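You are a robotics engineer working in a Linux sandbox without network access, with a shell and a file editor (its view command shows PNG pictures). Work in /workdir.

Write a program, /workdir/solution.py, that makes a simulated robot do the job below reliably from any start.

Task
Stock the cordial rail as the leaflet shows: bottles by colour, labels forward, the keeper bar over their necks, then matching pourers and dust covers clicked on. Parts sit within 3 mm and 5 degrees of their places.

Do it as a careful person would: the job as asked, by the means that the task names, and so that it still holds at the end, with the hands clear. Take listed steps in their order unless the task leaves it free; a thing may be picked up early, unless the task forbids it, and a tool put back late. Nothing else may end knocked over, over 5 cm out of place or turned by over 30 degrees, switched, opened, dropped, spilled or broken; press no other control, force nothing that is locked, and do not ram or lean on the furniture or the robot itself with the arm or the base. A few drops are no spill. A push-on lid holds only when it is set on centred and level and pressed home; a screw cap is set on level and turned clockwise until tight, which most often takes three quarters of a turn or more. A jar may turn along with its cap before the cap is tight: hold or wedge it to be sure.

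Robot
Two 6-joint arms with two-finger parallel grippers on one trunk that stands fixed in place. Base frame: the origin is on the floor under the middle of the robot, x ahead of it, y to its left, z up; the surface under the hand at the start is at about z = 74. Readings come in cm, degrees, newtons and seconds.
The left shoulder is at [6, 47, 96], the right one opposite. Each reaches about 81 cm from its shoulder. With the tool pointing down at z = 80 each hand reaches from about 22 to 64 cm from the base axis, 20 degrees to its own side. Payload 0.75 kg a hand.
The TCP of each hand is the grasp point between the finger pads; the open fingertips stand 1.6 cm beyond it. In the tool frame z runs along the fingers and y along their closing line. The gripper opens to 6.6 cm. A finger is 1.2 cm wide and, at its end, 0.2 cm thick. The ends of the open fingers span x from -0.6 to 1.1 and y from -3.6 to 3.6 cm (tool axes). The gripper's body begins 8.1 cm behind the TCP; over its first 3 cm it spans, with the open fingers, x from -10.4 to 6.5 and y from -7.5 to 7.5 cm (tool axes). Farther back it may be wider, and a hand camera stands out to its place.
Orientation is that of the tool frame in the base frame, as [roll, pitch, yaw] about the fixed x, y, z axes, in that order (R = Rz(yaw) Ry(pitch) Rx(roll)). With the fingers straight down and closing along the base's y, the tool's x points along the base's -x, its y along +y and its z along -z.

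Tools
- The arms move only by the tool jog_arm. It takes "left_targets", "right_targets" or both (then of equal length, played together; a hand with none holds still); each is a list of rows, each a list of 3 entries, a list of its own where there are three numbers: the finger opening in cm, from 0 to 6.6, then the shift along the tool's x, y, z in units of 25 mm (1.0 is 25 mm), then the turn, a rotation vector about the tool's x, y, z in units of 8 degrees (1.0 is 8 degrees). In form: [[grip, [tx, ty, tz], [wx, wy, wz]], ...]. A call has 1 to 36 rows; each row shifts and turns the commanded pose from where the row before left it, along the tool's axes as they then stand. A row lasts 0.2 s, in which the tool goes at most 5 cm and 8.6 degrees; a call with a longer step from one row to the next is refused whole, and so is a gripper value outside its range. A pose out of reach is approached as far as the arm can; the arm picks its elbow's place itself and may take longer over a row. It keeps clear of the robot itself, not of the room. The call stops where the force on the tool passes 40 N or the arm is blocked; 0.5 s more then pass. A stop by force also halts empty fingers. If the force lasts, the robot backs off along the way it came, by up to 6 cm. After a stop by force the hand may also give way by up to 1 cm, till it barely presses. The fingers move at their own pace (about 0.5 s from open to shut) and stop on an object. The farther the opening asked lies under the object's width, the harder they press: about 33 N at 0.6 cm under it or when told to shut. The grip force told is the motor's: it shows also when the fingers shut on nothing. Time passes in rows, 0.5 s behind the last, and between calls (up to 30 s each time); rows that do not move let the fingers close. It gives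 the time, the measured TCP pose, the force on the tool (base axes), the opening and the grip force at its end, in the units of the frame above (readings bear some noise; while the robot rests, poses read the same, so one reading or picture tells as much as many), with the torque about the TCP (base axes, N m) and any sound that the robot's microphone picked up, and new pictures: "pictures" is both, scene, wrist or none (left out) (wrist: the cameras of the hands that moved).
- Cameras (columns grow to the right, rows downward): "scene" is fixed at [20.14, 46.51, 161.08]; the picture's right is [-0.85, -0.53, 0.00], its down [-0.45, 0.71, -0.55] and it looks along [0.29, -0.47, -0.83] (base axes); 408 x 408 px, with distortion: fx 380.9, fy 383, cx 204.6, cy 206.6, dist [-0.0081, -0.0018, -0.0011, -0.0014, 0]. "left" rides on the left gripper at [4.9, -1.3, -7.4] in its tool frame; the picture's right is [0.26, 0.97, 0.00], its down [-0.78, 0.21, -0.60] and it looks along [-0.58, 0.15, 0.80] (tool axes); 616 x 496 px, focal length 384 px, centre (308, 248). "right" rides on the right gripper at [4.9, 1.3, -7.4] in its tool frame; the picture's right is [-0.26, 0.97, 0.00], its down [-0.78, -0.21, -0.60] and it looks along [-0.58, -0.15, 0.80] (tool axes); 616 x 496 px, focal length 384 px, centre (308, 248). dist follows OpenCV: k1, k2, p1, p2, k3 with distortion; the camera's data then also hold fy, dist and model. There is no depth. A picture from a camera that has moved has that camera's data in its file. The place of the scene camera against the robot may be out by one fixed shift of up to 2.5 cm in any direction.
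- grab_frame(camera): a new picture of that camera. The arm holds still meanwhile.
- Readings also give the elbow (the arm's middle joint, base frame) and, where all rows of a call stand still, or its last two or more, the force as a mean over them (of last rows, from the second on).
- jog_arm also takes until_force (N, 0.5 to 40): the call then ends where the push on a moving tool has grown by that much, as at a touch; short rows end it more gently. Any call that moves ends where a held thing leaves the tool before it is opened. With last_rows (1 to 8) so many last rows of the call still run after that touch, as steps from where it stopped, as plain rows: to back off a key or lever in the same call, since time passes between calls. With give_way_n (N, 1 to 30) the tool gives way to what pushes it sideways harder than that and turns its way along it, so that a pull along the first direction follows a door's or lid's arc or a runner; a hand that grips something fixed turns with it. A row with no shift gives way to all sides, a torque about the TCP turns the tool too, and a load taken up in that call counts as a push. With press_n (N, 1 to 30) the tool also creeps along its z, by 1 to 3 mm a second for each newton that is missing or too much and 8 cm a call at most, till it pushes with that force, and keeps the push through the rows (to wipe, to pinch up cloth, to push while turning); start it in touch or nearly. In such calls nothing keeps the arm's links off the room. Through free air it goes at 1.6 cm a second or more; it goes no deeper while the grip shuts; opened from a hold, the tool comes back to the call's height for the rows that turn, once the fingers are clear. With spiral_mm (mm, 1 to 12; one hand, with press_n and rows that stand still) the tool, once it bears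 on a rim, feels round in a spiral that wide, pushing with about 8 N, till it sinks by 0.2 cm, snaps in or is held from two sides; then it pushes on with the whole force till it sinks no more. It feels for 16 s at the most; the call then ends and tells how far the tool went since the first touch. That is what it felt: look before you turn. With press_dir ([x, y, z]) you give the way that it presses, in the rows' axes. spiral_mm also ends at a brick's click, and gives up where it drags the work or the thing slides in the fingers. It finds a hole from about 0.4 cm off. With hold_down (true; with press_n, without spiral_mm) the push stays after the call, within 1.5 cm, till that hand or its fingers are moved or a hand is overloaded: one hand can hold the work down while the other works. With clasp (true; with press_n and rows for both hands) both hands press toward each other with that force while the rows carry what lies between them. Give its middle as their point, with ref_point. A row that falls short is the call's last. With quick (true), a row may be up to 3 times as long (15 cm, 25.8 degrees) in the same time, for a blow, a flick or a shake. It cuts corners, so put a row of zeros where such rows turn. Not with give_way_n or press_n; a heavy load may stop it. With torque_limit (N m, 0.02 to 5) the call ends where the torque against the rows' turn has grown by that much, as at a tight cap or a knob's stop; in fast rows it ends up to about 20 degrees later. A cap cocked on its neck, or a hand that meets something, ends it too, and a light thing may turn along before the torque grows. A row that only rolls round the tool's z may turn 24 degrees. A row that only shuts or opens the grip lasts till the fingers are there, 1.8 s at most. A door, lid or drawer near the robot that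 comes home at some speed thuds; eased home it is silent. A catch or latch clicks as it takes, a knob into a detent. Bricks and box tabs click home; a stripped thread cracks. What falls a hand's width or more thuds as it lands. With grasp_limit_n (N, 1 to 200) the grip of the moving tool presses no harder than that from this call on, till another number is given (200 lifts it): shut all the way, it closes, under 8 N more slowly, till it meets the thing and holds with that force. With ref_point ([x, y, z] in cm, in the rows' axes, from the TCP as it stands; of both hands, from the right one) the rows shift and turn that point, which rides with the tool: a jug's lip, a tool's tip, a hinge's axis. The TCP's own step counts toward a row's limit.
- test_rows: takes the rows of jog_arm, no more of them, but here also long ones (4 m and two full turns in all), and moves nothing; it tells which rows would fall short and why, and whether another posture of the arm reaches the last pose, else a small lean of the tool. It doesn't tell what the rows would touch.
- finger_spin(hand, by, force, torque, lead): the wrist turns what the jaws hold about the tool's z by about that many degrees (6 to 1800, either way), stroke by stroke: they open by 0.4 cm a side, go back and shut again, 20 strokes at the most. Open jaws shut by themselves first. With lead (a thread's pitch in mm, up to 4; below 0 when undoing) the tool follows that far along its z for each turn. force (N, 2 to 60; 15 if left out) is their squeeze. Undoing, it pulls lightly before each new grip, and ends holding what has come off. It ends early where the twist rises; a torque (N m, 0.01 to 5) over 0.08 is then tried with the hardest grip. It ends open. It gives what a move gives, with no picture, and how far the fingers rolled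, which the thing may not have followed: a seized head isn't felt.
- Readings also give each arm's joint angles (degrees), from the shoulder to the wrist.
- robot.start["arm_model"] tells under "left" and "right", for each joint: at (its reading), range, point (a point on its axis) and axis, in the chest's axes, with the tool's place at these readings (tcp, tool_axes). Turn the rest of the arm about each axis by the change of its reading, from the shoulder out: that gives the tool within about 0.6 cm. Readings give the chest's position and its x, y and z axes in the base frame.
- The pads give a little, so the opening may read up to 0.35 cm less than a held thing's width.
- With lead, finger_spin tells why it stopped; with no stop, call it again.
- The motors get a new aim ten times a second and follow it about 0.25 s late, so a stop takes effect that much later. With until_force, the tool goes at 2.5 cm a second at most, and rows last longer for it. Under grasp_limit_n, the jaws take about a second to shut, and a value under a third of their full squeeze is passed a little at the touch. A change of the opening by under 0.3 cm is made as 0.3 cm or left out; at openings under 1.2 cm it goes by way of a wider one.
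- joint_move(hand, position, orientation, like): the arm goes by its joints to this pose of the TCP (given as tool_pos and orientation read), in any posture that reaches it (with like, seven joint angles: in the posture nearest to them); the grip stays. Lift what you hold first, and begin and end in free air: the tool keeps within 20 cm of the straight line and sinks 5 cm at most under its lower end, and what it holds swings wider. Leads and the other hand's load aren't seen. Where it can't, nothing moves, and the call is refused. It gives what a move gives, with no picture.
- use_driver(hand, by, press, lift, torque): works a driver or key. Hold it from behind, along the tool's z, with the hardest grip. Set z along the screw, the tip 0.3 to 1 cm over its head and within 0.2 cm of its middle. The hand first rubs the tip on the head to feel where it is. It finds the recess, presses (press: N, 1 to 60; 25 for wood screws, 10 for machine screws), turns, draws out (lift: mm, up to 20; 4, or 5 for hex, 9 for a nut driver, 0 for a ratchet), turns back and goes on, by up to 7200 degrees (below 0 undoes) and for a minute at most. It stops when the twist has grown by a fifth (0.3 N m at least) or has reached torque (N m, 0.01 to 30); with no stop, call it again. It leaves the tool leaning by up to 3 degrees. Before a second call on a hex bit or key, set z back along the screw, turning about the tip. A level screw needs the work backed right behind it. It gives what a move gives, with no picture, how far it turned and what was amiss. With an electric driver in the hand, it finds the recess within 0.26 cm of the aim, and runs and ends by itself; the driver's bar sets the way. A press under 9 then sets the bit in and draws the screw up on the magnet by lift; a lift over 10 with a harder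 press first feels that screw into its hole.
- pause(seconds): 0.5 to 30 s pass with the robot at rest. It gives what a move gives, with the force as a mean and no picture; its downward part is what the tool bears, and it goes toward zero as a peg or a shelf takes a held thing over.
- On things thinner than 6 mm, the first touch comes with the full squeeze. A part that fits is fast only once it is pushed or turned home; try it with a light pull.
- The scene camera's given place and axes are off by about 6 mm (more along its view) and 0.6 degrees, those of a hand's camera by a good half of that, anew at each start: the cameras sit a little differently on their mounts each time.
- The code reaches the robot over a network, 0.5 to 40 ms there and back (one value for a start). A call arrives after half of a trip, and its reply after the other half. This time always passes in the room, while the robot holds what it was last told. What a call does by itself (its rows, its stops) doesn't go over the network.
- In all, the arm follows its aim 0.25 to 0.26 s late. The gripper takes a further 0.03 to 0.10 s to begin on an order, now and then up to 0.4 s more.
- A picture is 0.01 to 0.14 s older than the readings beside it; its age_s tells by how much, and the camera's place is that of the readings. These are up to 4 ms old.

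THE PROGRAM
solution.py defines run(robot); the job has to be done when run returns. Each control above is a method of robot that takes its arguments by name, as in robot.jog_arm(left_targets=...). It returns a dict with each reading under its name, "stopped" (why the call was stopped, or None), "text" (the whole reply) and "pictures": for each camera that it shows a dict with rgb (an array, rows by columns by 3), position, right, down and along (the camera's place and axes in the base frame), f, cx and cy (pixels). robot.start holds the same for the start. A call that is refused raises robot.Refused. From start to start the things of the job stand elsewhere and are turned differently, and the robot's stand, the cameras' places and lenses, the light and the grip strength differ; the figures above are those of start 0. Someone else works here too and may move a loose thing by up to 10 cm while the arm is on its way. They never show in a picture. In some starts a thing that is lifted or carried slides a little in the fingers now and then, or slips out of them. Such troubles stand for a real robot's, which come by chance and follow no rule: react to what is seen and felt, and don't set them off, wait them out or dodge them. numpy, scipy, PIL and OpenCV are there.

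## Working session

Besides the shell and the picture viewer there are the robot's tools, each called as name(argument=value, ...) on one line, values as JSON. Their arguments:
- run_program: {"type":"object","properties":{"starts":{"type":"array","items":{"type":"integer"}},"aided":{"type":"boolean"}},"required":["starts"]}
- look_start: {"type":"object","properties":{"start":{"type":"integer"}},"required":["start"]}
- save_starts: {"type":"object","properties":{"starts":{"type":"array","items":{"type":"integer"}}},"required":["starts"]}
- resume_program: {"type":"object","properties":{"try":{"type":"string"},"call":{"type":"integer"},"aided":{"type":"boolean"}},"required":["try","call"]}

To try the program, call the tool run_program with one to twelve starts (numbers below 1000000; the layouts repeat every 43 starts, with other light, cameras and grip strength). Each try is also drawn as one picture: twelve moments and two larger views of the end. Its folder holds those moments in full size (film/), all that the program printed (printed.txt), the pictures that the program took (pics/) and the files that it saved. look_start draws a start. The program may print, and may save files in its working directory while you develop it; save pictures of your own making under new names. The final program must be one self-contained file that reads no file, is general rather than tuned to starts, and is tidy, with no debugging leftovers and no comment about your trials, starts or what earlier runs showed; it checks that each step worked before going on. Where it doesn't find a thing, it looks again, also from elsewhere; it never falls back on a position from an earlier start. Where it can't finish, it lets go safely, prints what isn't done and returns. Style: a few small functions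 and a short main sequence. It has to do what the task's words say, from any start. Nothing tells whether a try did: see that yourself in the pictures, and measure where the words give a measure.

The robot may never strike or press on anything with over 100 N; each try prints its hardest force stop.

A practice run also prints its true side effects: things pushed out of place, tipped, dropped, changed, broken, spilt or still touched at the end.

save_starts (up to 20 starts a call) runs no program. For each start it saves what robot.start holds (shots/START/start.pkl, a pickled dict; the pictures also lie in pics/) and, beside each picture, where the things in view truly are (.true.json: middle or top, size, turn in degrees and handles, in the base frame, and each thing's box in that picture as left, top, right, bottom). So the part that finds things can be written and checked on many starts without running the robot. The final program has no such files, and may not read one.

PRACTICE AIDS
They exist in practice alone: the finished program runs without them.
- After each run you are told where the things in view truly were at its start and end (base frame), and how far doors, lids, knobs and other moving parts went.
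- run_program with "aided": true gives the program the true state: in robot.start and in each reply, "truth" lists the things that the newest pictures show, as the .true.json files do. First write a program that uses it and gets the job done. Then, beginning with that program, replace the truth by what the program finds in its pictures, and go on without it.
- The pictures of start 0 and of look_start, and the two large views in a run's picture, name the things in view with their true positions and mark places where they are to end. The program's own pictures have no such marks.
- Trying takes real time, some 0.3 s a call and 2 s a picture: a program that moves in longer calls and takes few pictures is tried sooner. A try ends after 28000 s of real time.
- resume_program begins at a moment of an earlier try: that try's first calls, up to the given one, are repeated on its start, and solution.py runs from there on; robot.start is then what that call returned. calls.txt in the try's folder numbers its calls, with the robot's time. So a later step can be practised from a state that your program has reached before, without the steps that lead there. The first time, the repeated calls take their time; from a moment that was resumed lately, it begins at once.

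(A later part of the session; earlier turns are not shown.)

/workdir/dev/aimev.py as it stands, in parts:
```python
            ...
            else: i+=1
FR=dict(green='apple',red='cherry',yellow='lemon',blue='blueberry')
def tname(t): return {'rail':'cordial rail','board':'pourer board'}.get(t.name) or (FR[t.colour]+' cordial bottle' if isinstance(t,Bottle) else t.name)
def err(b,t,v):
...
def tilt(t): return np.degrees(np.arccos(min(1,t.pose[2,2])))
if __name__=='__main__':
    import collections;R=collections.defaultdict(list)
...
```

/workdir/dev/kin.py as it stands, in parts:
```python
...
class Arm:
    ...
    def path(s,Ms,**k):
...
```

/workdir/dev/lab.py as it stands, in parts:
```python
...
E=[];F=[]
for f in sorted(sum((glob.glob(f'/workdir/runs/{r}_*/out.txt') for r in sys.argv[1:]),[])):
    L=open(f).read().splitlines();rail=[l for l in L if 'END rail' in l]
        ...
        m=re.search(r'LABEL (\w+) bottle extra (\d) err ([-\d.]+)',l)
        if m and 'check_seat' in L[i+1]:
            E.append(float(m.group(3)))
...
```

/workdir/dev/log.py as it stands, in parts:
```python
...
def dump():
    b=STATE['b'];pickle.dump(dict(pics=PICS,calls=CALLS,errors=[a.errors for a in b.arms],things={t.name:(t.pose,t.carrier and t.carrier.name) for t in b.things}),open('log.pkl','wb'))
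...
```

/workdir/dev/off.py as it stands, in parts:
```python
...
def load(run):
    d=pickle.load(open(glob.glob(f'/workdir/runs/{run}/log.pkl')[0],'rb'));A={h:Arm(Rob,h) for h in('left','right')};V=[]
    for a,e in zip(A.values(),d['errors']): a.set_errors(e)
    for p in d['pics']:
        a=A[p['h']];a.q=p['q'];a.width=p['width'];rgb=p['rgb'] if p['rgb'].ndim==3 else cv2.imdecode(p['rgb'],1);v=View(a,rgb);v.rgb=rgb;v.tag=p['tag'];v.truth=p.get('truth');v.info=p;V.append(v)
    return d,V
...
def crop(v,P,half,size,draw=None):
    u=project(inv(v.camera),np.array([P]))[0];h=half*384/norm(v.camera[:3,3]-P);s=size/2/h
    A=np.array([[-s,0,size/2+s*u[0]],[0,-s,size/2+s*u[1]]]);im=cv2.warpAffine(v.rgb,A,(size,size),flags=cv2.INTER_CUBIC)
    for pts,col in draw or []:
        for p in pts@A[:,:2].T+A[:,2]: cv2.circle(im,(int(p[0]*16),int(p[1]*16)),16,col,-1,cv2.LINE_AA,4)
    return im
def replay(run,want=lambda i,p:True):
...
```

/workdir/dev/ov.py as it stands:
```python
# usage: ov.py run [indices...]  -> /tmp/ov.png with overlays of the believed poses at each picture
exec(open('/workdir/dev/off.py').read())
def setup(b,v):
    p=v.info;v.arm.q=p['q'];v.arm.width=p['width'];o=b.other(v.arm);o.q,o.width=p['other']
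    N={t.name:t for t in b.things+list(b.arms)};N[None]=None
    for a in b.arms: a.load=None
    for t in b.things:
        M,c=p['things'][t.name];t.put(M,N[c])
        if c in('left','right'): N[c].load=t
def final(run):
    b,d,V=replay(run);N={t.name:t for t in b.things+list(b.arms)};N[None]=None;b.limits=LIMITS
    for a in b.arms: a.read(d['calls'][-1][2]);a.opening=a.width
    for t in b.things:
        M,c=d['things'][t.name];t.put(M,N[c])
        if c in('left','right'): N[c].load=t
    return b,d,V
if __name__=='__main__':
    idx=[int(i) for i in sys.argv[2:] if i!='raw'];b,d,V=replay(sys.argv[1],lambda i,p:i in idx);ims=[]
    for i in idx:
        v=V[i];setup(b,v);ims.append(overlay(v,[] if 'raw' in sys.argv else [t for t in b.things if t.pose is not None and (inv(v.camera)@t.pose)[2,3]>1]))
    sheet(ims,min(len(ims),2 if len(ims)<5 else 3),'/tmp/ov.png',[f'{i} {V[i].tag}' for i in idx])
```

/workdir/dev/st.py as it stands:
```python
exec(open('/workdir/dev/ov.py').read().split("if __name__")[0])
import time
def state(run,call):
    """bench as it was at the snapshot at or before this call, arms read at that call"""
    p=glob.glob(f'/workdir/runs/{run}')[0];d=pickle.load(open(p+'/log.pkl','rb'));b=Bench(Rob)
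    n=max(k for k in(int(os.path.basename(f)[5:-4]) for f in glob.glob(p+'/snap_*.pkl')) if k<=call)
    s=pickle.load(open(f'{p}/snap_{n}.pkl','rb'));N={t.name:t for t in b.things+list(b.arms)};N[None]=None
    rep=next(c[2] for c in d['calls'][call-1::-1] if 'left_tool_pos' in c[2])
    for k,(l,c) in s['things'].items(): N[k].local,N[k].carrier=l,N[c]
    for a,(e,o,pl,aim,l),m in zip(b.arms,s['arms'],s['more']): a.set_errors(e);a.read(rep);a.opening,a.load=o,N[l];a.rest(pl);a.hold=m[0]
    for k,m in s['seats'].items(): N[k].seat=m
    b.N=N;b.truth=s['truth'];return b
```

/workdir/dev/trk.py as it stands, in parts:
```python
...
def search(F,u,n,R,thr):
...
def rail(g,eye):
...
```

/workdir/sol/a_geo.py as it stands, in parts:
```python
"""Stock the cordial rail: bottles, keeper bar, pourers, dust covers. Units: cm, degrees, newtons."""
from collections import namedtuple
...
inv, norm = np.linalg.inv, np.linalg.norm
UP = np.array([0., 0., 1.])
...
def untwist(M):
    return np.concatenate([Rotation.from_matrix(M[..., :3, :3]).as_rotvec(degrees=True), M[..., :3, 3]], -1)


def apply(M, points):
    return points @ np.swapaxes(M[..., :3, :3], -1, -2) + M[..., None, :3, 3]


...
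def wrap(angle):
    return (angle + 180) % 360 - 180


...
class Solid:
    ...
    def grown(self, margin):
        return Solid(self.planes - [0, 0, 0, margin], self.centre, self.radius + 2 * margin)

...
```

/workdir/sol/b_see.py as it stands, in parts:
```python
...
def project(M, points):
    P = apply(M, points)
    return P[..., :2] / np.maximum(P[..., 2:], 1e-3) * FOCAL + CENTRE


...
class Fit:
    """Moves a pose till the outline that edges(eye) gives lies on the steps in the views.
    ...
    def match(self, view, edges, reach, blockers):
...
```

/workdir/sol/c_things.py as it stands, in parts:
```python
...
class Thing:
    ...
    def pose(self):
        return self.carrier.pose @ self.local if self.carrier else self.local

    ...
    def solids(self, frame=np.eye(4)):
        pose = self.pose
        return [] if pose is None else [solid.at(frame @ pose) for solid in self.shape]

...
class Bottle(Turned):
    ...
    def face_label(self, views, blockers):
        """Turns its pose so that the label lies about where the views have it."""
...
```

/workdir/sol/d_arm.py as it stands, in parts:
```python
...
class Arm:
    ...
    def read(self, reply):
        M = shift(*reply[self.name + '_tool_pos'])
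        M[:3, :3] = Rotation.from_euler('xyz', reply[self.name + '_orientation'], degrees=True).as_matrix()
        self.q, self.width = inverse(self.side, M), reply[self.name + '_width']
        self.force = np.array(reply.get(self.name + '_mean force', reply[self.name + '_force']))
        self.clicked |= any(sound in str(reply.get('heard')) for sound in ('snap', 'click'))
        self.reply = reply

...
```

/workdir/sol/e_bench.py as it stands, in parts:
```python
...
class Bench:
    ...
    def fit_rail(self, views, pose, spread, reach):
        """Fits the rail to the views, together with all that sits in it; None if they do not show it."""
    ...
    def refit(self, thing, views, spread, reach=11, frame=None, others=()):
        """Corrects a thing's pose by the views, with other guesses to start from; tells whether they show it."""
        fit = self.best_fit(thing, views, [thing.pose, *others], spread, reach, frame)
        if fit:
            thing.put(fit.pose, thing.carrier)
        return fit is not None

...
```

```bash
cd /workdir && cat > dev/labds.py <<'E'
# builds /tmp/labds_*.pkl: the views of each label reading at check_seat
exec(open('/workdir/dev/st.py').read())
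import re
def cases(runs):
    for p in sorted(sum((glob.glob(f'/workdir/runs/{r}') for r in runs),[])):
        L=open(p+'/out.txt').read().splitlines();run=os.path.basename(p)
        d=pickle.load(open(p+'/log.pkl','rb'));calls=np.array([x['call'] for x in d['pics']])
        C=[]
        for i,l in enumerate(L):
            m=re.search(r'\[(\d+)\] LABEL (\w+) bottle extra (\d) err ([-\d.]+)',l)
            if m and 'check_seat' in L[i+1] and abs(float(m.group(4)))<10:
                k=int(np.searchsorted(calls,int(m.group(1)),'right'));C.append((m.group(2),list(range(k-2-int(m.group(3)),k)),float(m.group(4))))
        want={i for c in C for i in c[1]}
        b,d,V=replay(run,lambda i,p:i in want)
        for col,idx,err in C:
            views=[V[i] for i in idx];setup(b,views[-1]);t=next(t for t in b.bottles if t.colour==col)
            for v in views[:2]:
                f=b.fit_rail([v],b.rail.pose,[.5,.5,1,.4,.4,.3],16)
                if f: v.fix=b.rail.pose@inv(f.pose)
            b.refit(t,views[:2],t.PLAY,11)
            T=views[-1].truth;ry=untwist(b.rail.pose)[2];true=T[dict(green='apple',red='cherry',yellow='lemon',blue='blueberry')[col]+' cordial bottle']['yaw']+wrap(2*(ry-T['cordial rail']['yaw']))/2
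            yield run,idx,b,t,views,true,err
if __name__=='__main__':
    rows=[]
    for run,idx,b,t,views,true,err in cases(sys.argv[2:]):
        blockers=[s.grown(.4) for s in b.solids(t)];t.face_label(views,blockers)
        for i,v in zip(idx,views):
            f=Fit([v],t.labelled,t.pose,[.3,.3,8,.3,.3,.2],7,blockers);eye=(inv(f.pose)@v.camera)[:3,3]
            rows.append((run,i,t.colour,wrap(untwist(f.pose)[2]-true),f.doubt[2]**-2,f.count,f.share,np.degrees(np.arctan2(eye[0],-eye[1])),np.degrees(np.arctan2(eye[2]-5,norm(eye[:2]))),norm(eye-5*UP),f.bias,idx[0]))
    pickle.dump(rows,open(sys.argv[1],'wb'))
E
python3 dev/labds.py /tmp/l1.pkl '040_*' '037_start[1-4]' & python3 dev/labds.py /tmp/l2.pkl '038_*' '037_start[5-9]'; wait; cat > /tmp/l.py <<'E'
import pickle,numpy as np
R=pickle.load(open('/tmp/l1.pkl','rb'))+pickle.load(open('/tmp/l2.pkl','rb'))
R=[r for r in R if r[4]>2]
e=np.array([r[3] for r in R]);w=np.array([r[4] for r in R]);az=np.array([r[7] for r in R]);el=np.array([r[8] for r in R]);sh=np.array([r[6] for r in R])
print(len(R),e.std())
for a,b in ((2,4),(4,8),(8,16),(16,32),(32,999)): k=(w>a)&(w<=b);print('w',a,b,k.sum(),e[k].std().round(2))
for a in range(-135,135,30): k=(az>a)&(az<=a+30);print('az',a,k.sum(),e[k].mean().round(2),e[k].std().round(2))
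for c in('green','red','yellow','blue'): k=np.array([r[2]==c for r in R]);print(c,k.sum(),(e*np.sign(az))[k].mean().round(2),e[k].std().round(2))
for r in sorted(R,key=lambda r:-abs(r[3]))[:16]: print('%s %d %s err %.1f w %.1f n %d share %.2f az %.0f el %.0f d %.0f bias %.2f'%r[:11])
E
python3 /tmp/l.py
```

```text
218 1.107773404895016
w 2 4 86 1.17
w 4 8 82 0.99
w 8 16 46 1.04
w 16 32 4 1.16
w 32 999 0 nan
az -135 0 nan nan
az -105 15 -0.42 0.99
az -75 66 -0.22 0.87
az -45 50 0.3 1.19
az -15 2 -0.1 1.87
az 15 37 -0.71 1.36
az 45 40 -0.05 0.86
az 75 8 -0.33 0.5
az 105 0 nan nan
green 58 0.15 0.95
red 50 -0.46 1.18
yellow 51 -0.72 1.11
blue 59 0.38 1.05
038_start14 57 red err -4.5 w 2.8 n 61 share 0.55 az 19 el 29 d 20 bias -0.09
037_start8 73 red err -3.4 w 6.0 n 79 share 0.72 az 16 el 24 d 19 bias 0.09
040_start35 40 blue err -3.3 w 3.7 n 82 share 0.84 az -71 el 32 d 34 bias -0.17
040_start29 48 green err -3.0 w 12.9 n 79 share 0.74 az 35 el 27 d 20 bias -0.02
038_start15 91 red err -2.9 w 4.9 n 77 share 0.69 az 15 el 24 d 19 bias 0.15
040_start35 52 blue err -2.9 w 2.0 n 74 share 0.78 az -88 el 27 d 30 bias -0.15
040_start29 76 yellow err -2.8 w 7.8 n 70 share 0.64 az 20 el 29 d 20 bias 0.03
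038_start22 64 green err -2.7 w 3.7 n 72 share 0.69 az -33 el 28 d 23 bias -0.18
040_start30 48 yellow err 2.6 w 9.6 n 72 share 0.66 az -20 el 29 d 19 bias 0.03
040_start36 60 yellow err -2.5 w 4.9 n 76 share 0.69 az 17 el 28 d 19 bias 0.14
040_start35 38 blue err -2.3 w 2.1 n 66 share 0.70 az -87 el 33 d 29 bias -0.10
038_start22 88 green err -2.3 w 3.9 n 66 share 0.61 az -21 el 33 d 19 bias -0.12
037_start7 38 green err 2.2 w 3.0 n 73 share 0.68 az -39 el 15 d 30 bias 0.14
040_start29 86 blue err 2.0 w 4.6 n 69 share 0.64 az -25 el 27 d 24 bias 0.06
038_start19 57 red err -2.0 w 2.8 n 61 share 0.73 az 40 el 24 d 24 bias 0.03
038_start20 60 yellow err -2.0 w 3.4 n 74 share 0.67 az 13 el 25 d 22 bias 0.18
numpy/_core/_methods.py:222: RuntimeWarning: Degrees of freedom <= 0 for slice
  ret = _var(a, axis=axis, dtype=dtype, out=out, ddof=ddof,
numpy/_core/_methods.py:180: RuntimeWarning: invalid value encountered in divide
  arrmean = um.true_divide(arrmean, div, out=arrmean,
numpy/_core/_methods.py:214: RuntimeWarning: invalid value encountered in scalar divide
  ret = ret.dtype.type(ret / rcount)
/tmp/l.py:7: RuntimeWarning: Mean of empty slice.
  for a in range(-135,135,30): k=(az>a)&(az<=a+30);print('az',a,k.sum(),e[k].mean().round(2),e[k].std().round(2))
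numpy/_core/_methods.py:144: RuntimeWarning: invalid value encountered in scalar divide
  ret = ret.dtype.type(ret / rcount)
```

```bash
cd /workdir && cat > /tmp/lv.py <<'E'
exec(open('/workdir/dev/labds.py').read().split("if __name__")[0])
want={('040_start29',76),('040_start29',48),('040_start30',48),('040_start35',40),('040_start35',52),('038_start14',57)}
ims=[]
for run,idx,b,t,views,true,err in cases(sorted({w[0] for w in want})):
    for i,v in zip(idx,views):
        if (run,i) in want:
            blockers=[s.grown(.4) for s in b.solids(t)];t.face_label(views,blockers)
            f=Fit([v],t.labelled,t.pose,[.3,.3,8,.3,.3,.2],7,blockers)
            tc,X,tg,n,ok=f.match(v,t.labelled,3,blockers)
            ims.append(crop(v,apply(f.pose,np.array([[0,0,5.]]))[0],4.5,500,[(project(tc@f.pose,X),(255,0,255)),(tg[ok],(0,255,255))]))
im=np.vstack([np.hstack(ims[:3]),np.hstack(ims[3:6])]);cv2.imwrite('/tmp/ov.png',im[:,:,::-1])
E
python3 /tmp/lv.py
```

```text
(no output)
```

View /tmp/ov.png

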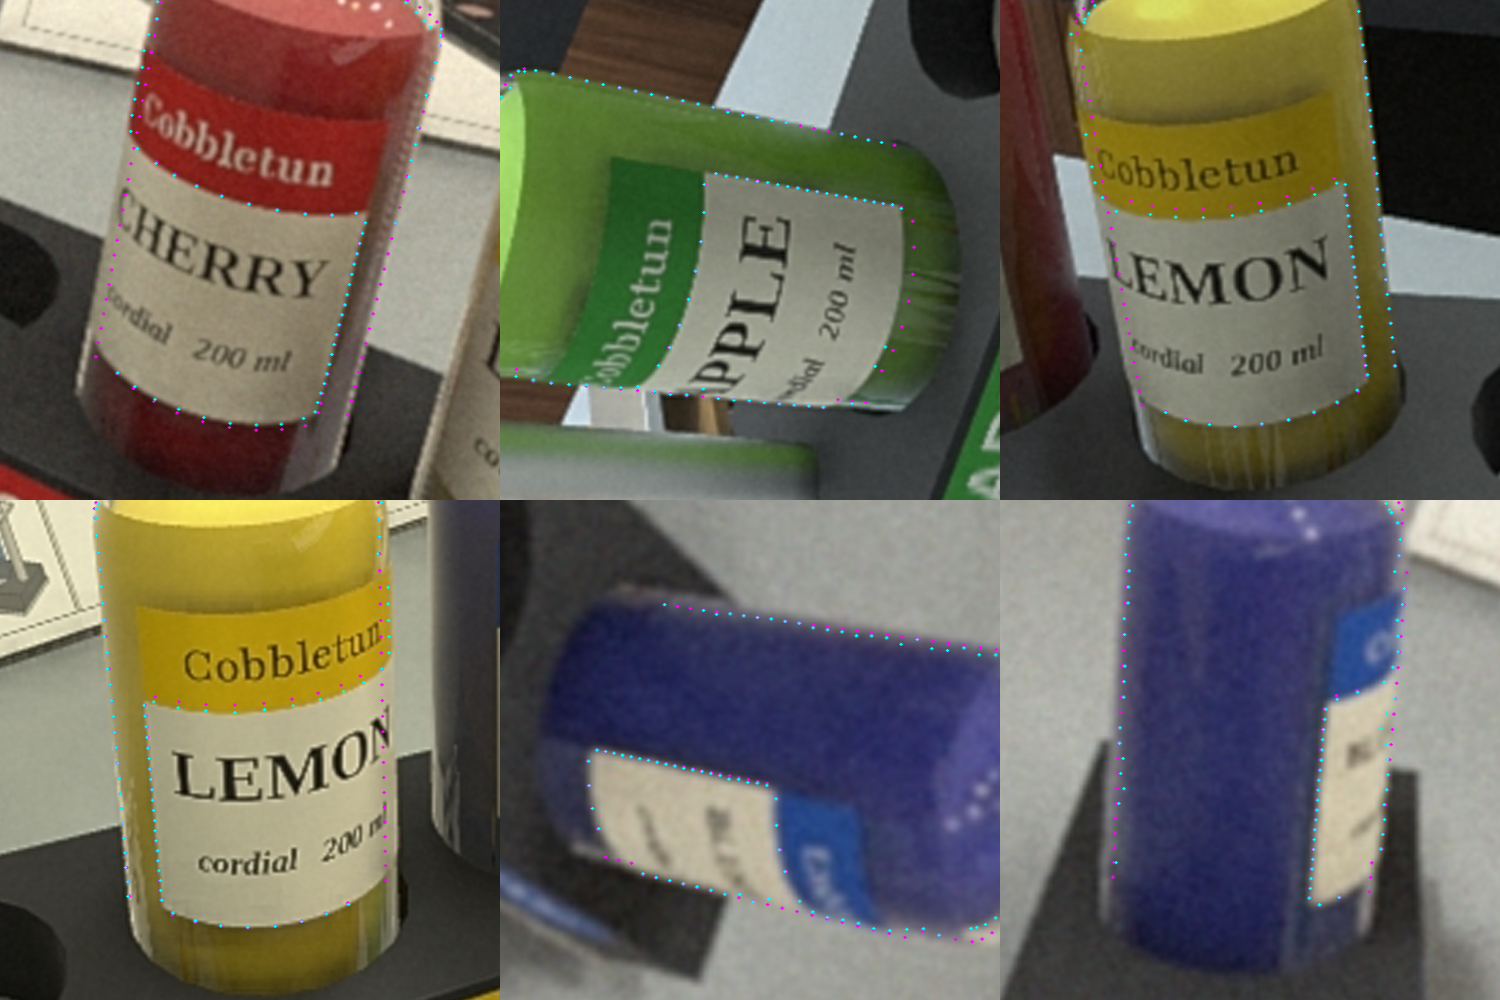

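```bash
cd /workdir && cat > /tmp/l3.py <<'E'
import pickle,numpy as np,collections
R=pickle.load(open('/tmp/l1.pkl','rb'))+pickle.load(open('/tmp/l2.pkl','rb'))
G=collections.defaultdict(list)
for r in R:
    if r[4]>1.5: G[r[0],r[11]].append(r)
print(collections.Counter(map(len,G.values())))
same=[];opp=[]
for g in G.values():
    for i,a in enumerate(g):
        for b in g[:i]: (same if a[7]*b[7]>0 else opp).append((a[3],b[3]))
for n,x in(('same',same),('opp',opp)): x=np.array(x);print(n,len(x),np.corrcoef(x.T)[0,1].round(2),'sd single',x.std().round(2),'sd mean',x.mean(1).std().round(2),abs(x.mean(1)).max())
R=[r for r in R if r[4]>2];e=np.array([r[3] for r in R]);az=abs(np.array([r[7] for r in R]))
for a,b in((0,25),(25,40),(40,55),(55,70),(70,120)): k=(az>=a)&(az<b);print(a,b,k.sum(),np.sqrt((e[k]**2).mean()).round(2),abs(e[k]).max().round(1))
sh=np.array([r[6] for r in R])
for a,b in((0,.65),(.65,.72),(.72,.8),(.8,1)): k=(sh>=a)&(sh<b);print(a,b,k.sum(),np.sqrt((e[k]**2).mean()).round(2),abs(e[k]).max().round(1))
E
python3 /tmp/l3.py
```

```text
Counter({1: 83, 2: 68, 3: 9, 4: 3})
same 40 0.77 sd single 1.12 sd mean 1.05 2.7927189842160374
opp 73 0.28 sd single 1.27 sd mean 1.01 3.338641145275986
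0 25 20 2.04 4.5
25 40 50 1.19 3.0
40 55 50 0.88 2.0
55 70 66 0.86 1.8
70 120 32 1.01 3.3
0 0.65 28 1.42 4.5
0.65 0.72 26 1.65 3.4
0.72 0.8 47 1.02 3.0
0.8 1 117 0.91 3.3
```

```bash
cd /workdir && for f in $(grep -l "left the tool\|no longer held" runs/0[34]*/out.txt); do grep -H -m3 "FAIL.*\(left the tool\|no longer held\)" $f | cut -c6-110; n=$(grep -m1 "FAIL.*\(left the tool\|no longer held\)" $f | sed 's/^\[\([0-9]*\)\].*/\1/'); awk -v n=$n -F'[][]' '/^\[/{k=$2} k<=n && /ROUTE/{r=$0} k>=n && /DONE locate|FAIL locate/ && !d {d=1; print "     " substr(r,1,90); print "     " substr($0,1,150)}' $f; done | sed 's/  */ /g'
```

```text
036_start13/out.txt:[195] FAIL pick the left arm stopped: stopped in row 6 (left hand): the held thing le
036_start13/out.txt:[673] FAIL pick the left arm stopped: stopped in row 2 (left hand): the held thing le
 [177] ROUTE red bottle 1.1 left w 2.0 3.6 3.6 tilt 16 cam over at [ 0.42 0.06 13.43] -> t
 [206] DONE locate red bottle [50.86 34.13 81.89] yaw -74.2 tilt 0.3 truth ([50.2, 34.8, 81.8], -75.0, 0) t 480
036_start24/out.txt:[396] FAIL pick the left arm stopped: stopped in row 2 (left hand): the held thing le
 [378] ROUTE yellow bottle 0.2 left w 2.0 3.6 3.6 tilt 5 cam under at [-0.2 0.16 13.6 ] -
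 [425] DONE locate yellow bottle [44.07 16.64 81.89] yaw -179.8 tilt 0.3 truth ([44.1, 16.4, 81.8], -178.0, 0) t 907
037_start13/out.txt:[562] FAIL pick the left arm stopped: stopped in row 1 (left hand): the held thing le
037_start13/out.txt:[688] FAIL pick the right arm stopped: stopped in row 3 (right hand): the held thing 
 [543] ROUTE red bottle 1.0 left w 2.0 3.6 3.6 tilt 23 cam under at [-0.07 -0.06 13.58] -> 
 [586] DONE locate red bottle [52.4 8.45 81.72] yaw 96.9 tilt 0.7 truth ([52.1, 9.0, 81.8], 97.0, 0) t 1287
038_start15/out.txt:[364] FAIL pick the left arm stopped: stopped in row 2 (left hand): the held thing le
 [348] ROUTE red bottle 0.3 left w 2.0 3.6 3.6 tilt 9 cam under at [ 0.16 0.15 13.6 ] -> t
 [382] DONE locate red bottle [49.92 36.43 81.82] yaw -91.2 tilt 0.6 truth ([49.2, 36.1, 81.8], -91.0, 0) t 844
040_start26/out.txt:[629] FAIL carry the left arm stopped: stopped in row 1 (left hand): the held thing l
 [607] ROUTE keeper bar 4.4 left w 3.8 5.4 5.4 tilt 19 cam under at [-4.34 0. 0.91] -> 
 [642] DONE locate keeper bar [40.39 -5.42 76.23] yaw -0.2 tilt 0.5 truth ([40.4, -5.3, 76.2], 0.0, 0) t 1233
040_start35/out.txt:[520] FAIL carry the right arm stopped: stopped in row 6 (right hand): the held thing
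 [499] ROUTE keeper bar 5.0 right w 3.8 5.4 5.4 tilt 44 cam over at [-2.31 -0. 0.48] -> 
 [811] FAIL locate the keeper bar was not found
040_start36/out.txt:[780] FAIL hand_over the right arm stopped: stopped in row 6 (right hand): the held t
 [764] ROUTE yellow pourer 6.3 right w 1.36 2.96 2.56 tilt 32 cam under at [-1.06 0.02 0.
 [791] DONE locate yellow pourer [ 57.9 -19.63 77.28] yaw 23.9 tilt 52.8 truth ([58.4, -19.2, 77.3], 102.0, 53) t 1586
```

```bash
cd /workdir && cat > /tmp/bv.py <<'E'
exec(open('/workdir/dev/st.py').read())
d=pickle.load(open('/workdir/runs/040_start35/log.pkl','rb'))
idx=[i for i,p in enumerate(d['pics']) if p['call']>520][:11]
idx=[idx[0]-4]+idx[:8]
b,d,V=replay('040_start35',lambda i,p:i in idx);print(idx)
ims=[cv2.resize(V[i].rgb,None,fx=.8,fy=.8,interpolation=cv2.INTER_AREA) for i in idx]
cv2.imwrite('/tmp/ov.png',np.vstack([np.hstack(ims[k:k+3]) for k in(0,3,6)])[:,:,::-1])
E
python3 /tmp/bv.py
```

```text
[86, 90, 91, 92, 93, 94, 95, 96, 97]
```

View /tmp/ov.png

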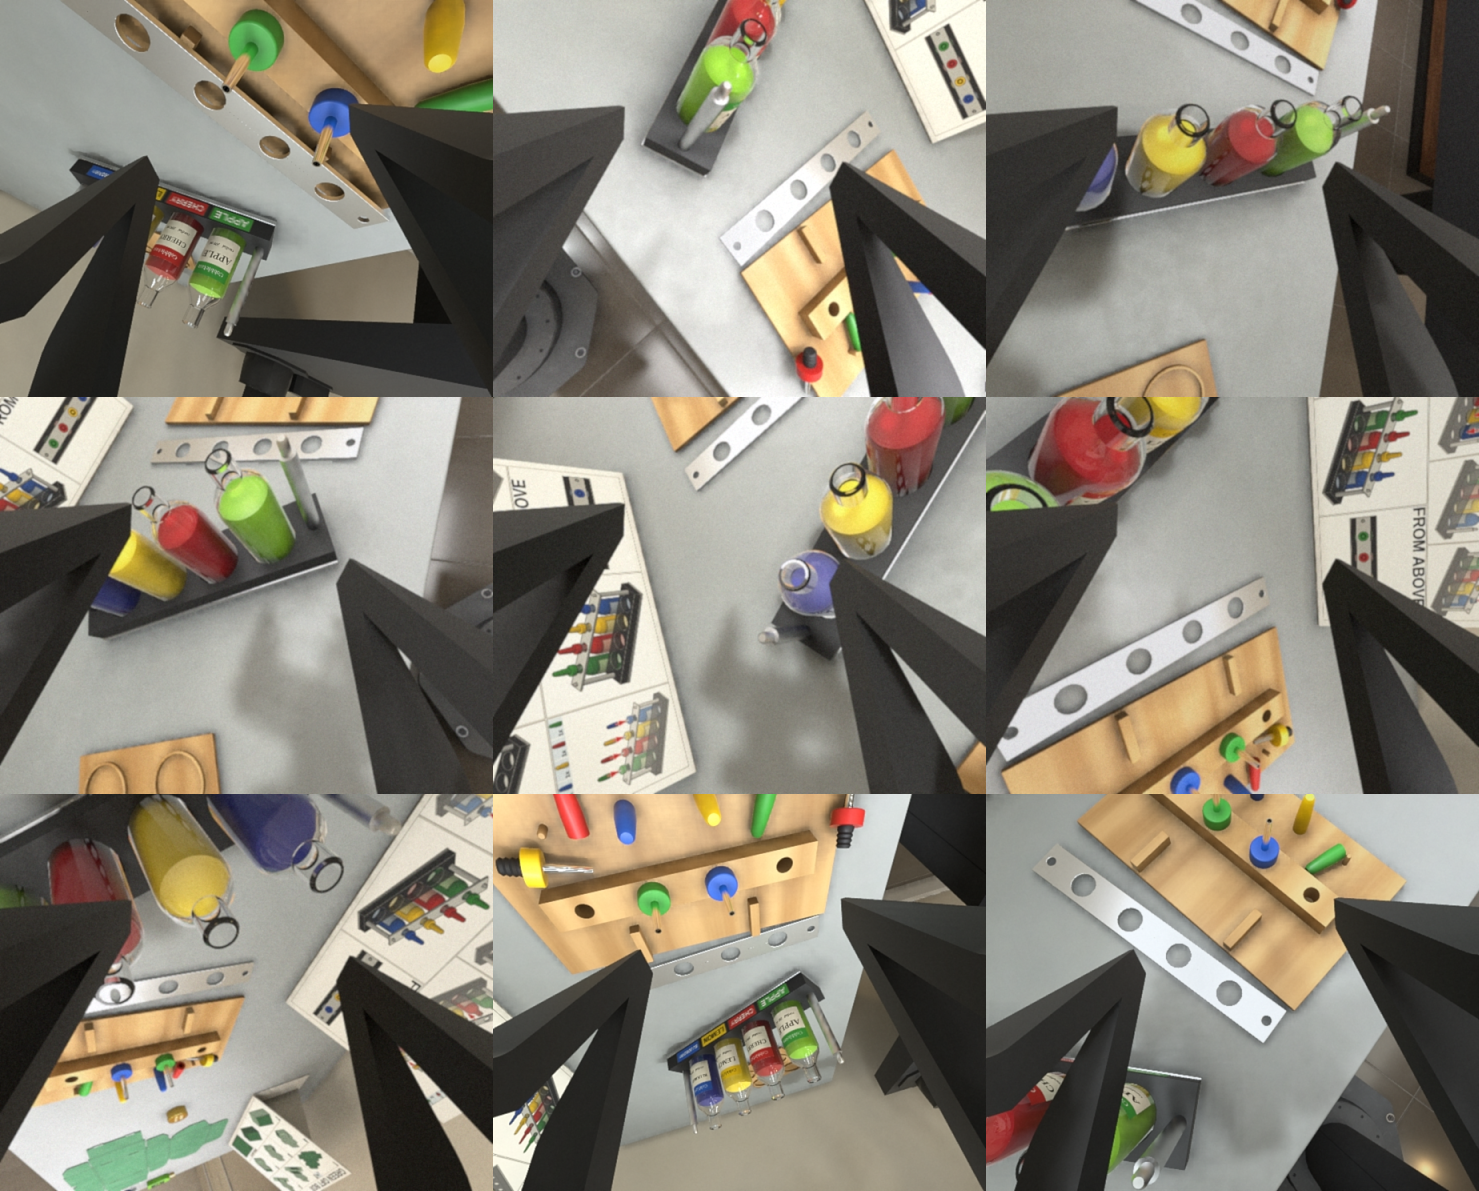

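```bash
cd /workdir; wc -l sol/*.py; cat sol/a_geo.py sol/b_see.py
```

```text
  220 sol/a_geo.py
  200 sol/b_see.py
  366 sol/c_things.py
  318 sol/d_arm.py
  262 sol/e_bench.py
  177 sol/f_plan.py
  273 sol/g_act.py
 1816 total
"""Stock the cordial rail: bottles, keeper bar, pourers, dust covers. Units: cm, degrees, newtons."""
from collections import namedtuple
from contextlib import suppress
from itertools import product

import cv2
import numpy as np
from scipy.ndimage import map_coordinates
from scipy.spatial import ConvexHull
from scipy.spatial.transform import Rotation

inv, norm = np.linalg.inv, np.linalg.norm
UP = np.array([0., 0., 1.])
TABLE = 74.
rng = np.random.default_rng(0)


class Failed(Exception):
    """A step did not work; the message says which."""


# ---------------------------------------------------------------- geometry

def turn(axis, angle):
    """Poses (4 x 4) turned about a coordinate axis; angle may be an array."""
    a = np.radians(angle)
    M = np.tile(np.eye(4), np.shape(a) + (1, 1))
    i, j = (axis + 1) % 3, (axis + 2) % 3
    M[..., i, i] = M[..., j, j] = np.cos(a)
    M[..., j, i] = np.sin(a)
    M[..., i, j] = -np.sin(a)
    return M


def shift(x=0., y=0., z=0.):
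    """Shifted poses; x, y and z may be arrays."""
    xyz = np.stack(np.broadcast_arrays(x, y, z), -1)
    M = np.tile(np.eye(4), xyz.shape[:-1] + (1, 1))
    M[..., :3, 3] = xyz
    return M


def twist(v):
    """The pose of a rotation vector followed by a shift."""
    M = shift(*v[3:6])
    M[:3, :3] = cv2.Rodrigues(np.radians(np.array(v[:3], float)))[0]
    return M


def untwist(M):
    return np.concatenate([Rotation.from_matrix(M[..., :3, :3]).as_rotvec(degrees=True), M[..., :3, 3]], -1)


def apply(M, points):
    return points @ np.swapaxes(M[..., :3, :3], -1, -2) + M[..., None, :3, 3]


def tool_pose(point, heading=0., tilt=0., roll=0.):
    """The tool at a point, its fingers leaning from straight down toward a heading."""
    return shift(*point) @ turn(2, heading) @ turn(1, 180 - tilt) @ turn(2, roll)


def levelled(M):
    """The pose on the table that lies under M."""
    return shift(*M[:2, 3], TABLE) @ turn(2, untwist(M)[2])


def blend(A, B, t):
    """The pose part way along the straight line from A to B."""
    return A @ twist(untwist(inv(A) @ B) * t)


def jacobian(f, x, h=1e-3):
    r = f(x)
    return r, np.array([(f(x + h * e) - r) / h for e in np.eye(len(x))]).T


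def wrap(angle):
    return (angle + 180) % 360 - 180


# -------------------------------------------------------------- kinematics

UPPER, FORE, HAND = (5.955, 0, 30.), 30., 19.98
LOW, HIGH = np.array([-170, -95, 24, -168, 14, -168]), np.array([170, 66, 160, 168, 120, 168])


def shoulder(side):
    """side is -1 for the left arm and 1 for the right."""
    return np.array([6., -47. * side, 96.])


def links(side, q):
    """The poses of elbow, wrist and tool at these joint angles."""
    q = np.moveaxis(q, -1, 0)
    elbow = shift(*shoulder(side)) @ turn(2, side * q[0]) @ turn(1, q[1]) @ shift(*UPPER)
    wrist = elbow @ turn(1, q[2]) @ shift(z=FORE)
    return elbow, wrist, wrist @ turn(2, side * q[3]) @ turn(1, q[4]) @ turn(2, side * q[5]) @ shift(z=HAND)


def forward(side, q):
    return links(side, q)[2]


def inverse(side, M):
    """Joint angles for tool poses, with the elbow up; NaN where a pose is out of reach."""
    x, y, z = np.moveaxis(M[..., :3, 3] - HAND * M[..., :3, 2] - shoulder(side), -1, 0)
    a, crank, d = norm(UPPER), np.arctan2(UPPER[0], UPPER[2]), np.sqrt(x * x + y * y + z * z)
    with np.errstate(invalid='ignore'):
        q3 = np.degrees(np.arccos((d * d - a * a - FORE ** 2) / (2 * a * FORE)) + crank)
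        q2 = np.degrees(np.arctan2(np.hypot(x, y), z) - np.arccos((d * d + a * a - FORE ** 2) / (2 * a * d)) - crank)
    q1 = np.degrees(np.arctan2(y, x))
    W = turn(1, -q2 - q3) @ turn(2, -q1) @ M
    q4, q5, q6 = np.degrees([np.arctan2(W[..., 1, 2], W[..., 0, 2]), np.arccos(np.clip(W[..., 2, 2], -1, 1)),
                             np.arctan2(W[..., 2, 1], -W[..., 2, 0])])
    return np.stack([side * q1, q2, q3, side * q4, q5, side * q6], -1)


# ------------------------------------------------------------------ solids

class Solid:
    """A convex body, as its bounding planes and a ball around it."""

    def __init__(self, planes, centre, radius):
        self.planes, self.centre, self.radius = planes, centre, radius

    def at(self, M):
        return Solid(self.planes @ inv(M), M[:3, :3] @ self.centre + M[:3, 3], self.radius)

    def grown(self, margin):
        return Solid(self.planes - [0, 0, 0, margin], self.centre, self.radius + 2 * margin)

    def distance(self, points):
        planes = self.planes.astype(np.float32)
        heights = planes[:, :3] @ points.reshape(-1, 3).T
        heights += planes[:, 3:]
        return heights.max(0).reshape(points.shape[:-1])

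    def hides(self, points, eye):
        """Which points cannot be seen from the eye; the last 2 mm of a ray do not count."""
        a = points @ self.planes[:, :3].T + self.planes[:, 3]
        b = self.planes[:, :3] @ eye + self.planes[:, 3]
        t = a / (a - b + 1e-12)
        enter, leave = np.where(a > b, t, -np.inf).max(-1), np.where(a <= b, t, np.inf).min(-1)
        return (np.maximum(enter, .2 / norm(points - eye, axis=-1)) < np.minimum(leave, 1))


def hull(points):
    points = np.array(points, float)
    centre = (points.min(0) + points.max(0)) / 2
    planes = ConvexHull(points).equations
    _, first = np.unique(planes.round(4), axis=0, return_index=True)
    return Solid(planes[first], centre, norm(points - centre, axis=1).max())


def grid(xs, ys, zs):
    return np.array([[x, y, z] for x in xs for y in ys for z in zs], float)


def box(xs, ys, zs):
    return hull(grid(xs, ys, zs))


def rings(profile, x=0., y=0., n=10):
    """Points on the circles (radius, height) round an upright axis."""
    a = np.arange(n) * 2 * np.pi / n
    return np.vstack([np.c_[x + r * np.cos(a), y + r * np.sin(a), np.full(n, z)] for r, z in profile])


def post(radius, low, high, x=0., y=0.):
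    return hull(rings([(radius, low), (radius, high)], x, y))


def clearance(poses, points, solids, least):
    """Lowers least to the distance from the points, moved to each of the poses, to the solids."""
    middle = points.mean(0)
    middles, radius = apply(poses, middle[None])[:, 0].astype(np.float32), norm(points - middle, axis=1).max()
    least = np.where(np.isnan(middles[:, 0]), -np.inf, least)
    rows, points = poses[:, :3].astype(np.float32), np.c_[points, np.ones(len(points))].astype(np.float32)
    centres = np.array([solid.centre for solid in solids]).reshape(-1, 3)
    outside = np.maximum(np.nanmin(middles, 0, initial=1e3) - centres, centres - np.nanmax(middles, 0, initial=-1e3))
    for solid, gap in zip(solids, norm(outside.clip(0), axis=1) - radius - least.max(initial=0)):
        near = gap < solid.radius and (solid.distance(middles) < radius + least) & (least > -1)
        if np.any(near):
            least[near] = np.minimum(least[near], solid.distance(points @ np.swapaxes(rows[near], 1, 2)).min(1))
    return least


def skin(xs, ys, zs, pitch):
    """Points all over the faces of a box."""
    points = grid(*(np.linspace(a, b, int(np.ceil((b - a) / pitch)) + 1) for a, b in (xs, ys, zs)))
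    return points[((points == points.min(0)) != (points == points.max(0))).any(1)]


def finger(side, zs, pitch=9.):
    """Points on the outline of one shut finger at some depths along the tool."""
    taper = np.minimum(1, (1.66 - np.array(zs)) / 7.2)
    points = np.vstack([skin([-.25 - 2.55 * t, .9 + 1.9 * t], [0, .24 + 2.1 * t], [z, z], pitch) for z, t in zip(zs, taper)])
    return points * [1, side, 1]


BODY = [skin([-2.3, 2.3], [-7.3, 7.3], [-10.8, -7.5], 1.7),       # palm
        skin([3.8, 6.5], [-2.3, 2.3], [-10, -7.3], 1.7),          # camera
        skin([-10.9, -6], [-2.4, 2.4], [-14.2, -10.5], 1.7),      # motor
        rings([(3.2, -13), (3.2, -14.5), (3.2, -16), (4, -19), (4, -20.5), (4, -22)])]
BODY_SOLIDS, FINGER_SOLIDS = [hull(points) for points in BODY], [hull(finger(s, [1.66, -5.5, -8.1])) for s in (-1, 1)]
HAND_POINTS = ([(finger(s, np.linspace(1.66, -1.4, 8), .5), s, 0) for s in (-1, 1)] +
               [(finger(s, np.linspace(-2, -6.8, 7), .8), s, .3) for s in (-1, 1)] +
               [(points, 0, .8) for points in BODY])


def hand_solids(opening):
    return [solid.at(shift(y=s * opening / 2)) for s, solid in zip((-1, 1), FINGER_SOLIDS)] + BODY_SOLIDS


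def hand_room(tools, opening, solids, least=2.5):
    """The clearance of a hand at each pose, if under least; its coarser parts count as a little larger than they are."""
    for points, s, extra in HAND_POINTS:
        least = clearance(tools @ shift(y=s * opening / 2), points, solids, least + extra) - extra
    return least

# ------------------------------------------------------------- edge fitting
# An outline is an array with a row for each point: place, tangent, outward direction, and the
# weights on red, green and blue that are greater inside the edge than outside (all 0: any step).

FOCAL, CENTRE, SIZE = 384., np.array([308., 248.]), np.array([616, 496])
DARK, ANY, WARM = np.full(3, -1 / 3), np.zeros(3), np.array([.6, 0, -.6])
SHADES = dict(red=(-20, 14, .36), yellow=(41, 66, .58), green=(75, 150, .33), blue=(200, 260, .28), wood=(18, 66, .25))
CELL = .5
GROUND = grid(np.arange(22, 78, CELL), np.arange(-50, 50, CELL), [TABLE]).reshape(112, 200, 3)


def outline(places, tangents, outward, weights):
    return np.hstack(np.broadcast_arrays(places, tangents, outward, weights))


def line(a, b, outward, weights, n):
    a, b = np.array(a, float), np.array(b, float)
    return outline(a + np.outer((np.arange(n) + .5) / n, b - a), (b - a) / norm(b - a), outward, weights)


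def circle(centre, radius, sense, weights, n):
    a = (np.arange(n) + .5) * 2 * np.pi / n
    out = np.c_[np.cos(a), np.sin(a), 0 * a]
    return outline(centre + radius * out, np.cross(UP, out), sense * out, weights)


def turned(profile, eye, weights, n=40, pitch=.15):
    """The silhouette of a convex turned body; its profile runs from the bottom rim to the top rim."""
    P = np.array([(0, profile[0][1]), *profile, (0, profile[-1][1])], float)
    normals = np.diff(P, axis=0)[:, ::-1] * [1, -1]
    normals /= norm(normals, axis=1)[:, None]
    across, bearing, rows = np.hypot(*eye[:2]), np.arctan2(eye[1], eye[0]), []
    for (r, z), below, above in zip(P[1:-1], normals, normals[1:]):
        rim = circle([0, 0, z], r, 1, weights, n)
        faces = [np.c_[f[0] * rim[:, 6:8], np.full(n, f[1])] for f in (below, above)]
        shown = [(f * (eye - rim[:, :3])).sum(1) > 0 for f in faces]
        rim[:, 6:9] = faces[0] + faces[1]
        rows.append(rim[shown[0] != shown[1]])
    for (r0, z0), (r1, z1), f in zip(P[1:-2], P[2:-1], normals[1:]):
        c = (r0 - f[1] / f[0] * (eye[2] - z0)) / (across + 1e-9)
        for a in bearing + np.array([-1, 1]) * np.arccos(c) if abs(c) < 1 else []:
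            out = np.array([np.cos(a), np.sin(a), 0])
            rows.append(line(r0 * out + z0 * UP, r1 * out + z1 * UP, out, weights, int(abs(z1 - z0) / pitch) + 1))
    return np.vstack(rows)


def moved(M, E):
    return np.c_[apply(M, E[:, :3]), E[:, 3:6] @ M[:3, :3].T, E[:, 6:9] @ M[:3, :3].T, E[:, 9:]]


def project(M, points):
    P = apply(M, points)
    return P[..., :2] / np.maximum(P[..., 2:], 1e-3) * FOCAL + CENTRE


def sample(image, u):
    """The image at the points u, with NaN outside of it."""
    return np.stack([map_coordinates(image[..., c], [u[..., 1], u[..., 0]], order=1, cval=np.nan)
                     for c in range(image.shape[2])], -1)


def find_steps(image, u, normals, weights, reach):
    """How far along each normal the best fitting step in the image lies, and whether there is one."""
    s = np.arange(-reach - 1, reach + 1.01, .5)
    values = sample(image, u[:, None] + normals[:, None] * s[:, None])
    steps, s, i = values[:, :-2] - values[:, 2:], s[1:-1], np.arange(len(u))
    g = np.where(weights.any(1)[:, None], (steps * weights[:, None]).sum(2), norm(steps, axis=2) / 1.7)
    g = np.nan_to_num(g, nan=-1)
    k = np.clip(np.argmax(np.minimum(g, 20 + g / 4) * (1 - .5 * abs(s) / (reach + 1)), 1), 2, len(s) - 3)
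    around = np.arange(-2, 3)
    w = np.clip(g[i[:, None], k[:, None] + around] - .3 * g[i, k][:, None], 0, None)
    d = s[k] + .5 * (w @ around) / (w.sum(1) + 1e-9)
    return d, (g[i, k] > 4) & (abs(d) < reach)


def shades(image):
    """For each shade where the picture has it, once its colour cast is taken out."""
    top, low = image.max(2), image.min(2)
    greys = np.vstack([image[(top > 90) & (top < 250) & (low > .75 * top)], np.ones(3)])
    grey = np.median(greys, 0).astype(np.float32)
    hue, purity, value = cv2.split(cv2.cvtColor(image * (grey.mean() / grey), cv2.COLOR_RGB2HSV))
    masks = {name: ((hue - a) % 360 < b - a) & (purity > least) & (value > 35) for name, (a, b, least) in SHADES.items()}
    masks['dark'] = (value < .45 * grey.mean()) & (purity < .4)
    masks['cream'] = (purity < np.where(abs(hue - 230) < 50, .1, .22)) & ~masks['dark']
    return {name: cv2.morphologyEx(mask.astype(np.uint8), cv2.MORPH_CLOSE, np.ones((7, 7))) for name, mask in masks.items()}


class View:
    """A picture of a hand's camera, with the arm's state and the solids that block the sight in it."""

    def __init__(self, arm, rgb, blockers=()):
        self.arm, self.q, self.fix = arm, arm.q, np.eye(4)
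        self.image = cv2.GaussianBlur(rgb.astype(np.float32), (0, 0), .6)
        self.shades = shades(self.image)
        self.fingers, self.blockers = hand_solids(arm.width - .1)[:2], list(blockers)

    @property
    def tool(self):
        return self.fix @ self.arm.pose_at(self.q)

    @property
    def camera(self):
        return self.tool @ self.arm.mount

    def sees(self, points, blockers=()):
        tool = self.tool
        return visible(tool @ self.arm.mount, points, [f.at(tool) for f in self.fingers] + self.blockers + list(blockers))

    def has(self, shade, points):
        u = np.clip(project(inv(self.camera), points).round(), 0, SIZE - 1).astype(int)
        return self.shades[shade][u[..., 1], u[..., 0]]

    def ground(self, image, z):
        """An image of this view laid onto a level plane, on the cells of GROUND; NaN where it is not seen."""
        points = GROUND.reshape(-1, 3) + z * UP
        values = sample(image[..., None].astype(np.float32), project(inv(self.camera), points))[:, 0]
        return np.where(self.sees(points), values, np.nan).reshape(GROUND.shape[:2])


def visible(camera, points, solids):
    """Which points a camera has in its picture, with none of the solids before them."""
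    seen = (abs(project(inv(camera), points) - CENTRE) < SIZE / 2 - 4).all(1)
    seen[seen] = unhidden(camera[:3, 3], points[seen], solids)
    return seen


def unhidden(eye, points, solids):
    seen = np.ones(len(points), bool)
    if len(points):
        middle = points.mean(0)
        ray, radius = middle - eye, norm(points - middle, axis=1).max()
        for solid in solids:
            t = np.clip((solid.centre - eye) @ ray / (ray @ ray), 0, 1)
            if norm(eye + t * ray - solid.centre) < solid.radius + radius:
                seen[seen] = ~solid.hides(points[seen], eye)
    return seen


class Fit:
    """Moves a pose till the outline that edges(eye) gives lies on the steps in the views.

    spread tells how far the pose may be off, as a turn and a shift along the axes of frame (else its own).
    """

    def __init__(self, views, edges, pose, spread, reach=16, blockers=(), frame=None):
        self.pose, self.bias = pose, 0.
        F = np.eye(4) if frame is None else inv(pose) @ frame
        A = jacobian(lambda v: np.r_[untwist(inv(F) @ twist(v) @ F), v[6]], np.zeros(7))[1]
        prior = A.T @ np.diag(np.r_[spread, .3] ** -2.) @ A
        for r in [r for r in (40, 30, 22, 16, 11, 7, 5, 3, 2, 2) if r <= reach]:
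            found = [self.match(view, edges, r, blockers) for view in views]
            for _ in range(3):
                J, miss, ok = (np.concatenate(a) for a in zip(*[self.linearise(*f) for f in found]))
                w = ok / (1 + (4 * miss / r) ** 2) ** 2 / (r / 3) ** 2
                H = J.T @ (J * w[:, None])
                step = np.linalg.solve(H + prior, J.T @ (w * miss) + prior @ np.r_[untwist(inv(pose) @ self.pose), self.bias])
                self.pose, self.bias = self.pose @ twist(-step), self.bias - step[6]
        self.count = int((ok & (abs(miss) < 1.2)).sum())
        self.share = self.count / max(len(ok), 1)
        self.doubt = np.sqrt(np.diag(inv(H + prior)))
        self.information = H[:6, :6] - np.outer(H[6, :6], H[6, :6]) / (H[6, 6] + prior[6, 6])

    def match(self, view, edges, reach, blockers):
        to_camera = inv(view.camera)
        M = to_camera @ self.pose
        E = edges(inv(M)[:3, 3])
        E = E[view.sees(apply(self.pose, E[:, :3]), blockers)]
        u = project(M, E[:, :3])
        along, out = (project(M, E[:, :3] + .01 * E[:, k:k + 3]) - u for k in (3, 6))
        n = along[:, ::-1] * [1, -1]
        n *= (np.sign((n * out).sum(1)) / (norm(n, axis=1) + 1e-12))[:, None]
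        d, ok = find_steps(view.image, u, n, E[:, 9:], reach)
        return to_camera, E[:, :3], u + n * d[:, None], n, ok

    def linearise(self, to_camera, X, targets, n, ok):
        M = to_camera @ self.pose
        P = apply(M, X)
        g = (np.c_[n, -(n * P[:, :2]).sum(1) / P[:, 2]] * FOCAL / P[:, 2:]) @ M[:3, :3]
        miss = ((project(M, X) - targets) * n).sum(1) + self.bias
        return np.c_[np.radians(np.cross(X, g)), g, np.ones(len(X))], miss, ok


def best(fits):
    """The best of the fits that are not None, if any."""
    return max(filter(None, fits), key=lambda fit: fit.count * fit.share, default=None)


def best_place(evidence, template, yaws):
    """The level pose at which template(x, y) agrees best with the evidence on the cells of GROUND."""
    r = np.arange(-20, 20.01, CELL)
    x, y = np.meshgrid(r, r, indexing='ij')
    places = []
    for yaw in yaws:
        c, s = np.cos(np.radians(yaw)), np.sin(np.radians(yaw))
        kernel = template(c * x + s * y, c * y - s * x).astype(np.float32)
        score = cv2.filter2D(np.nan_to_num(evidence).astype(np.float32), -1, kernel, borderType=cv2.BORDER_CONSTANT)
        places.append((score.max(), *GROUND.reshape(-1, 3)[score.argmax()], yaw))
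    _, x, y, z, yaw = max(places)
    return shift(x, y, z) @ turn(2, yaw)
```

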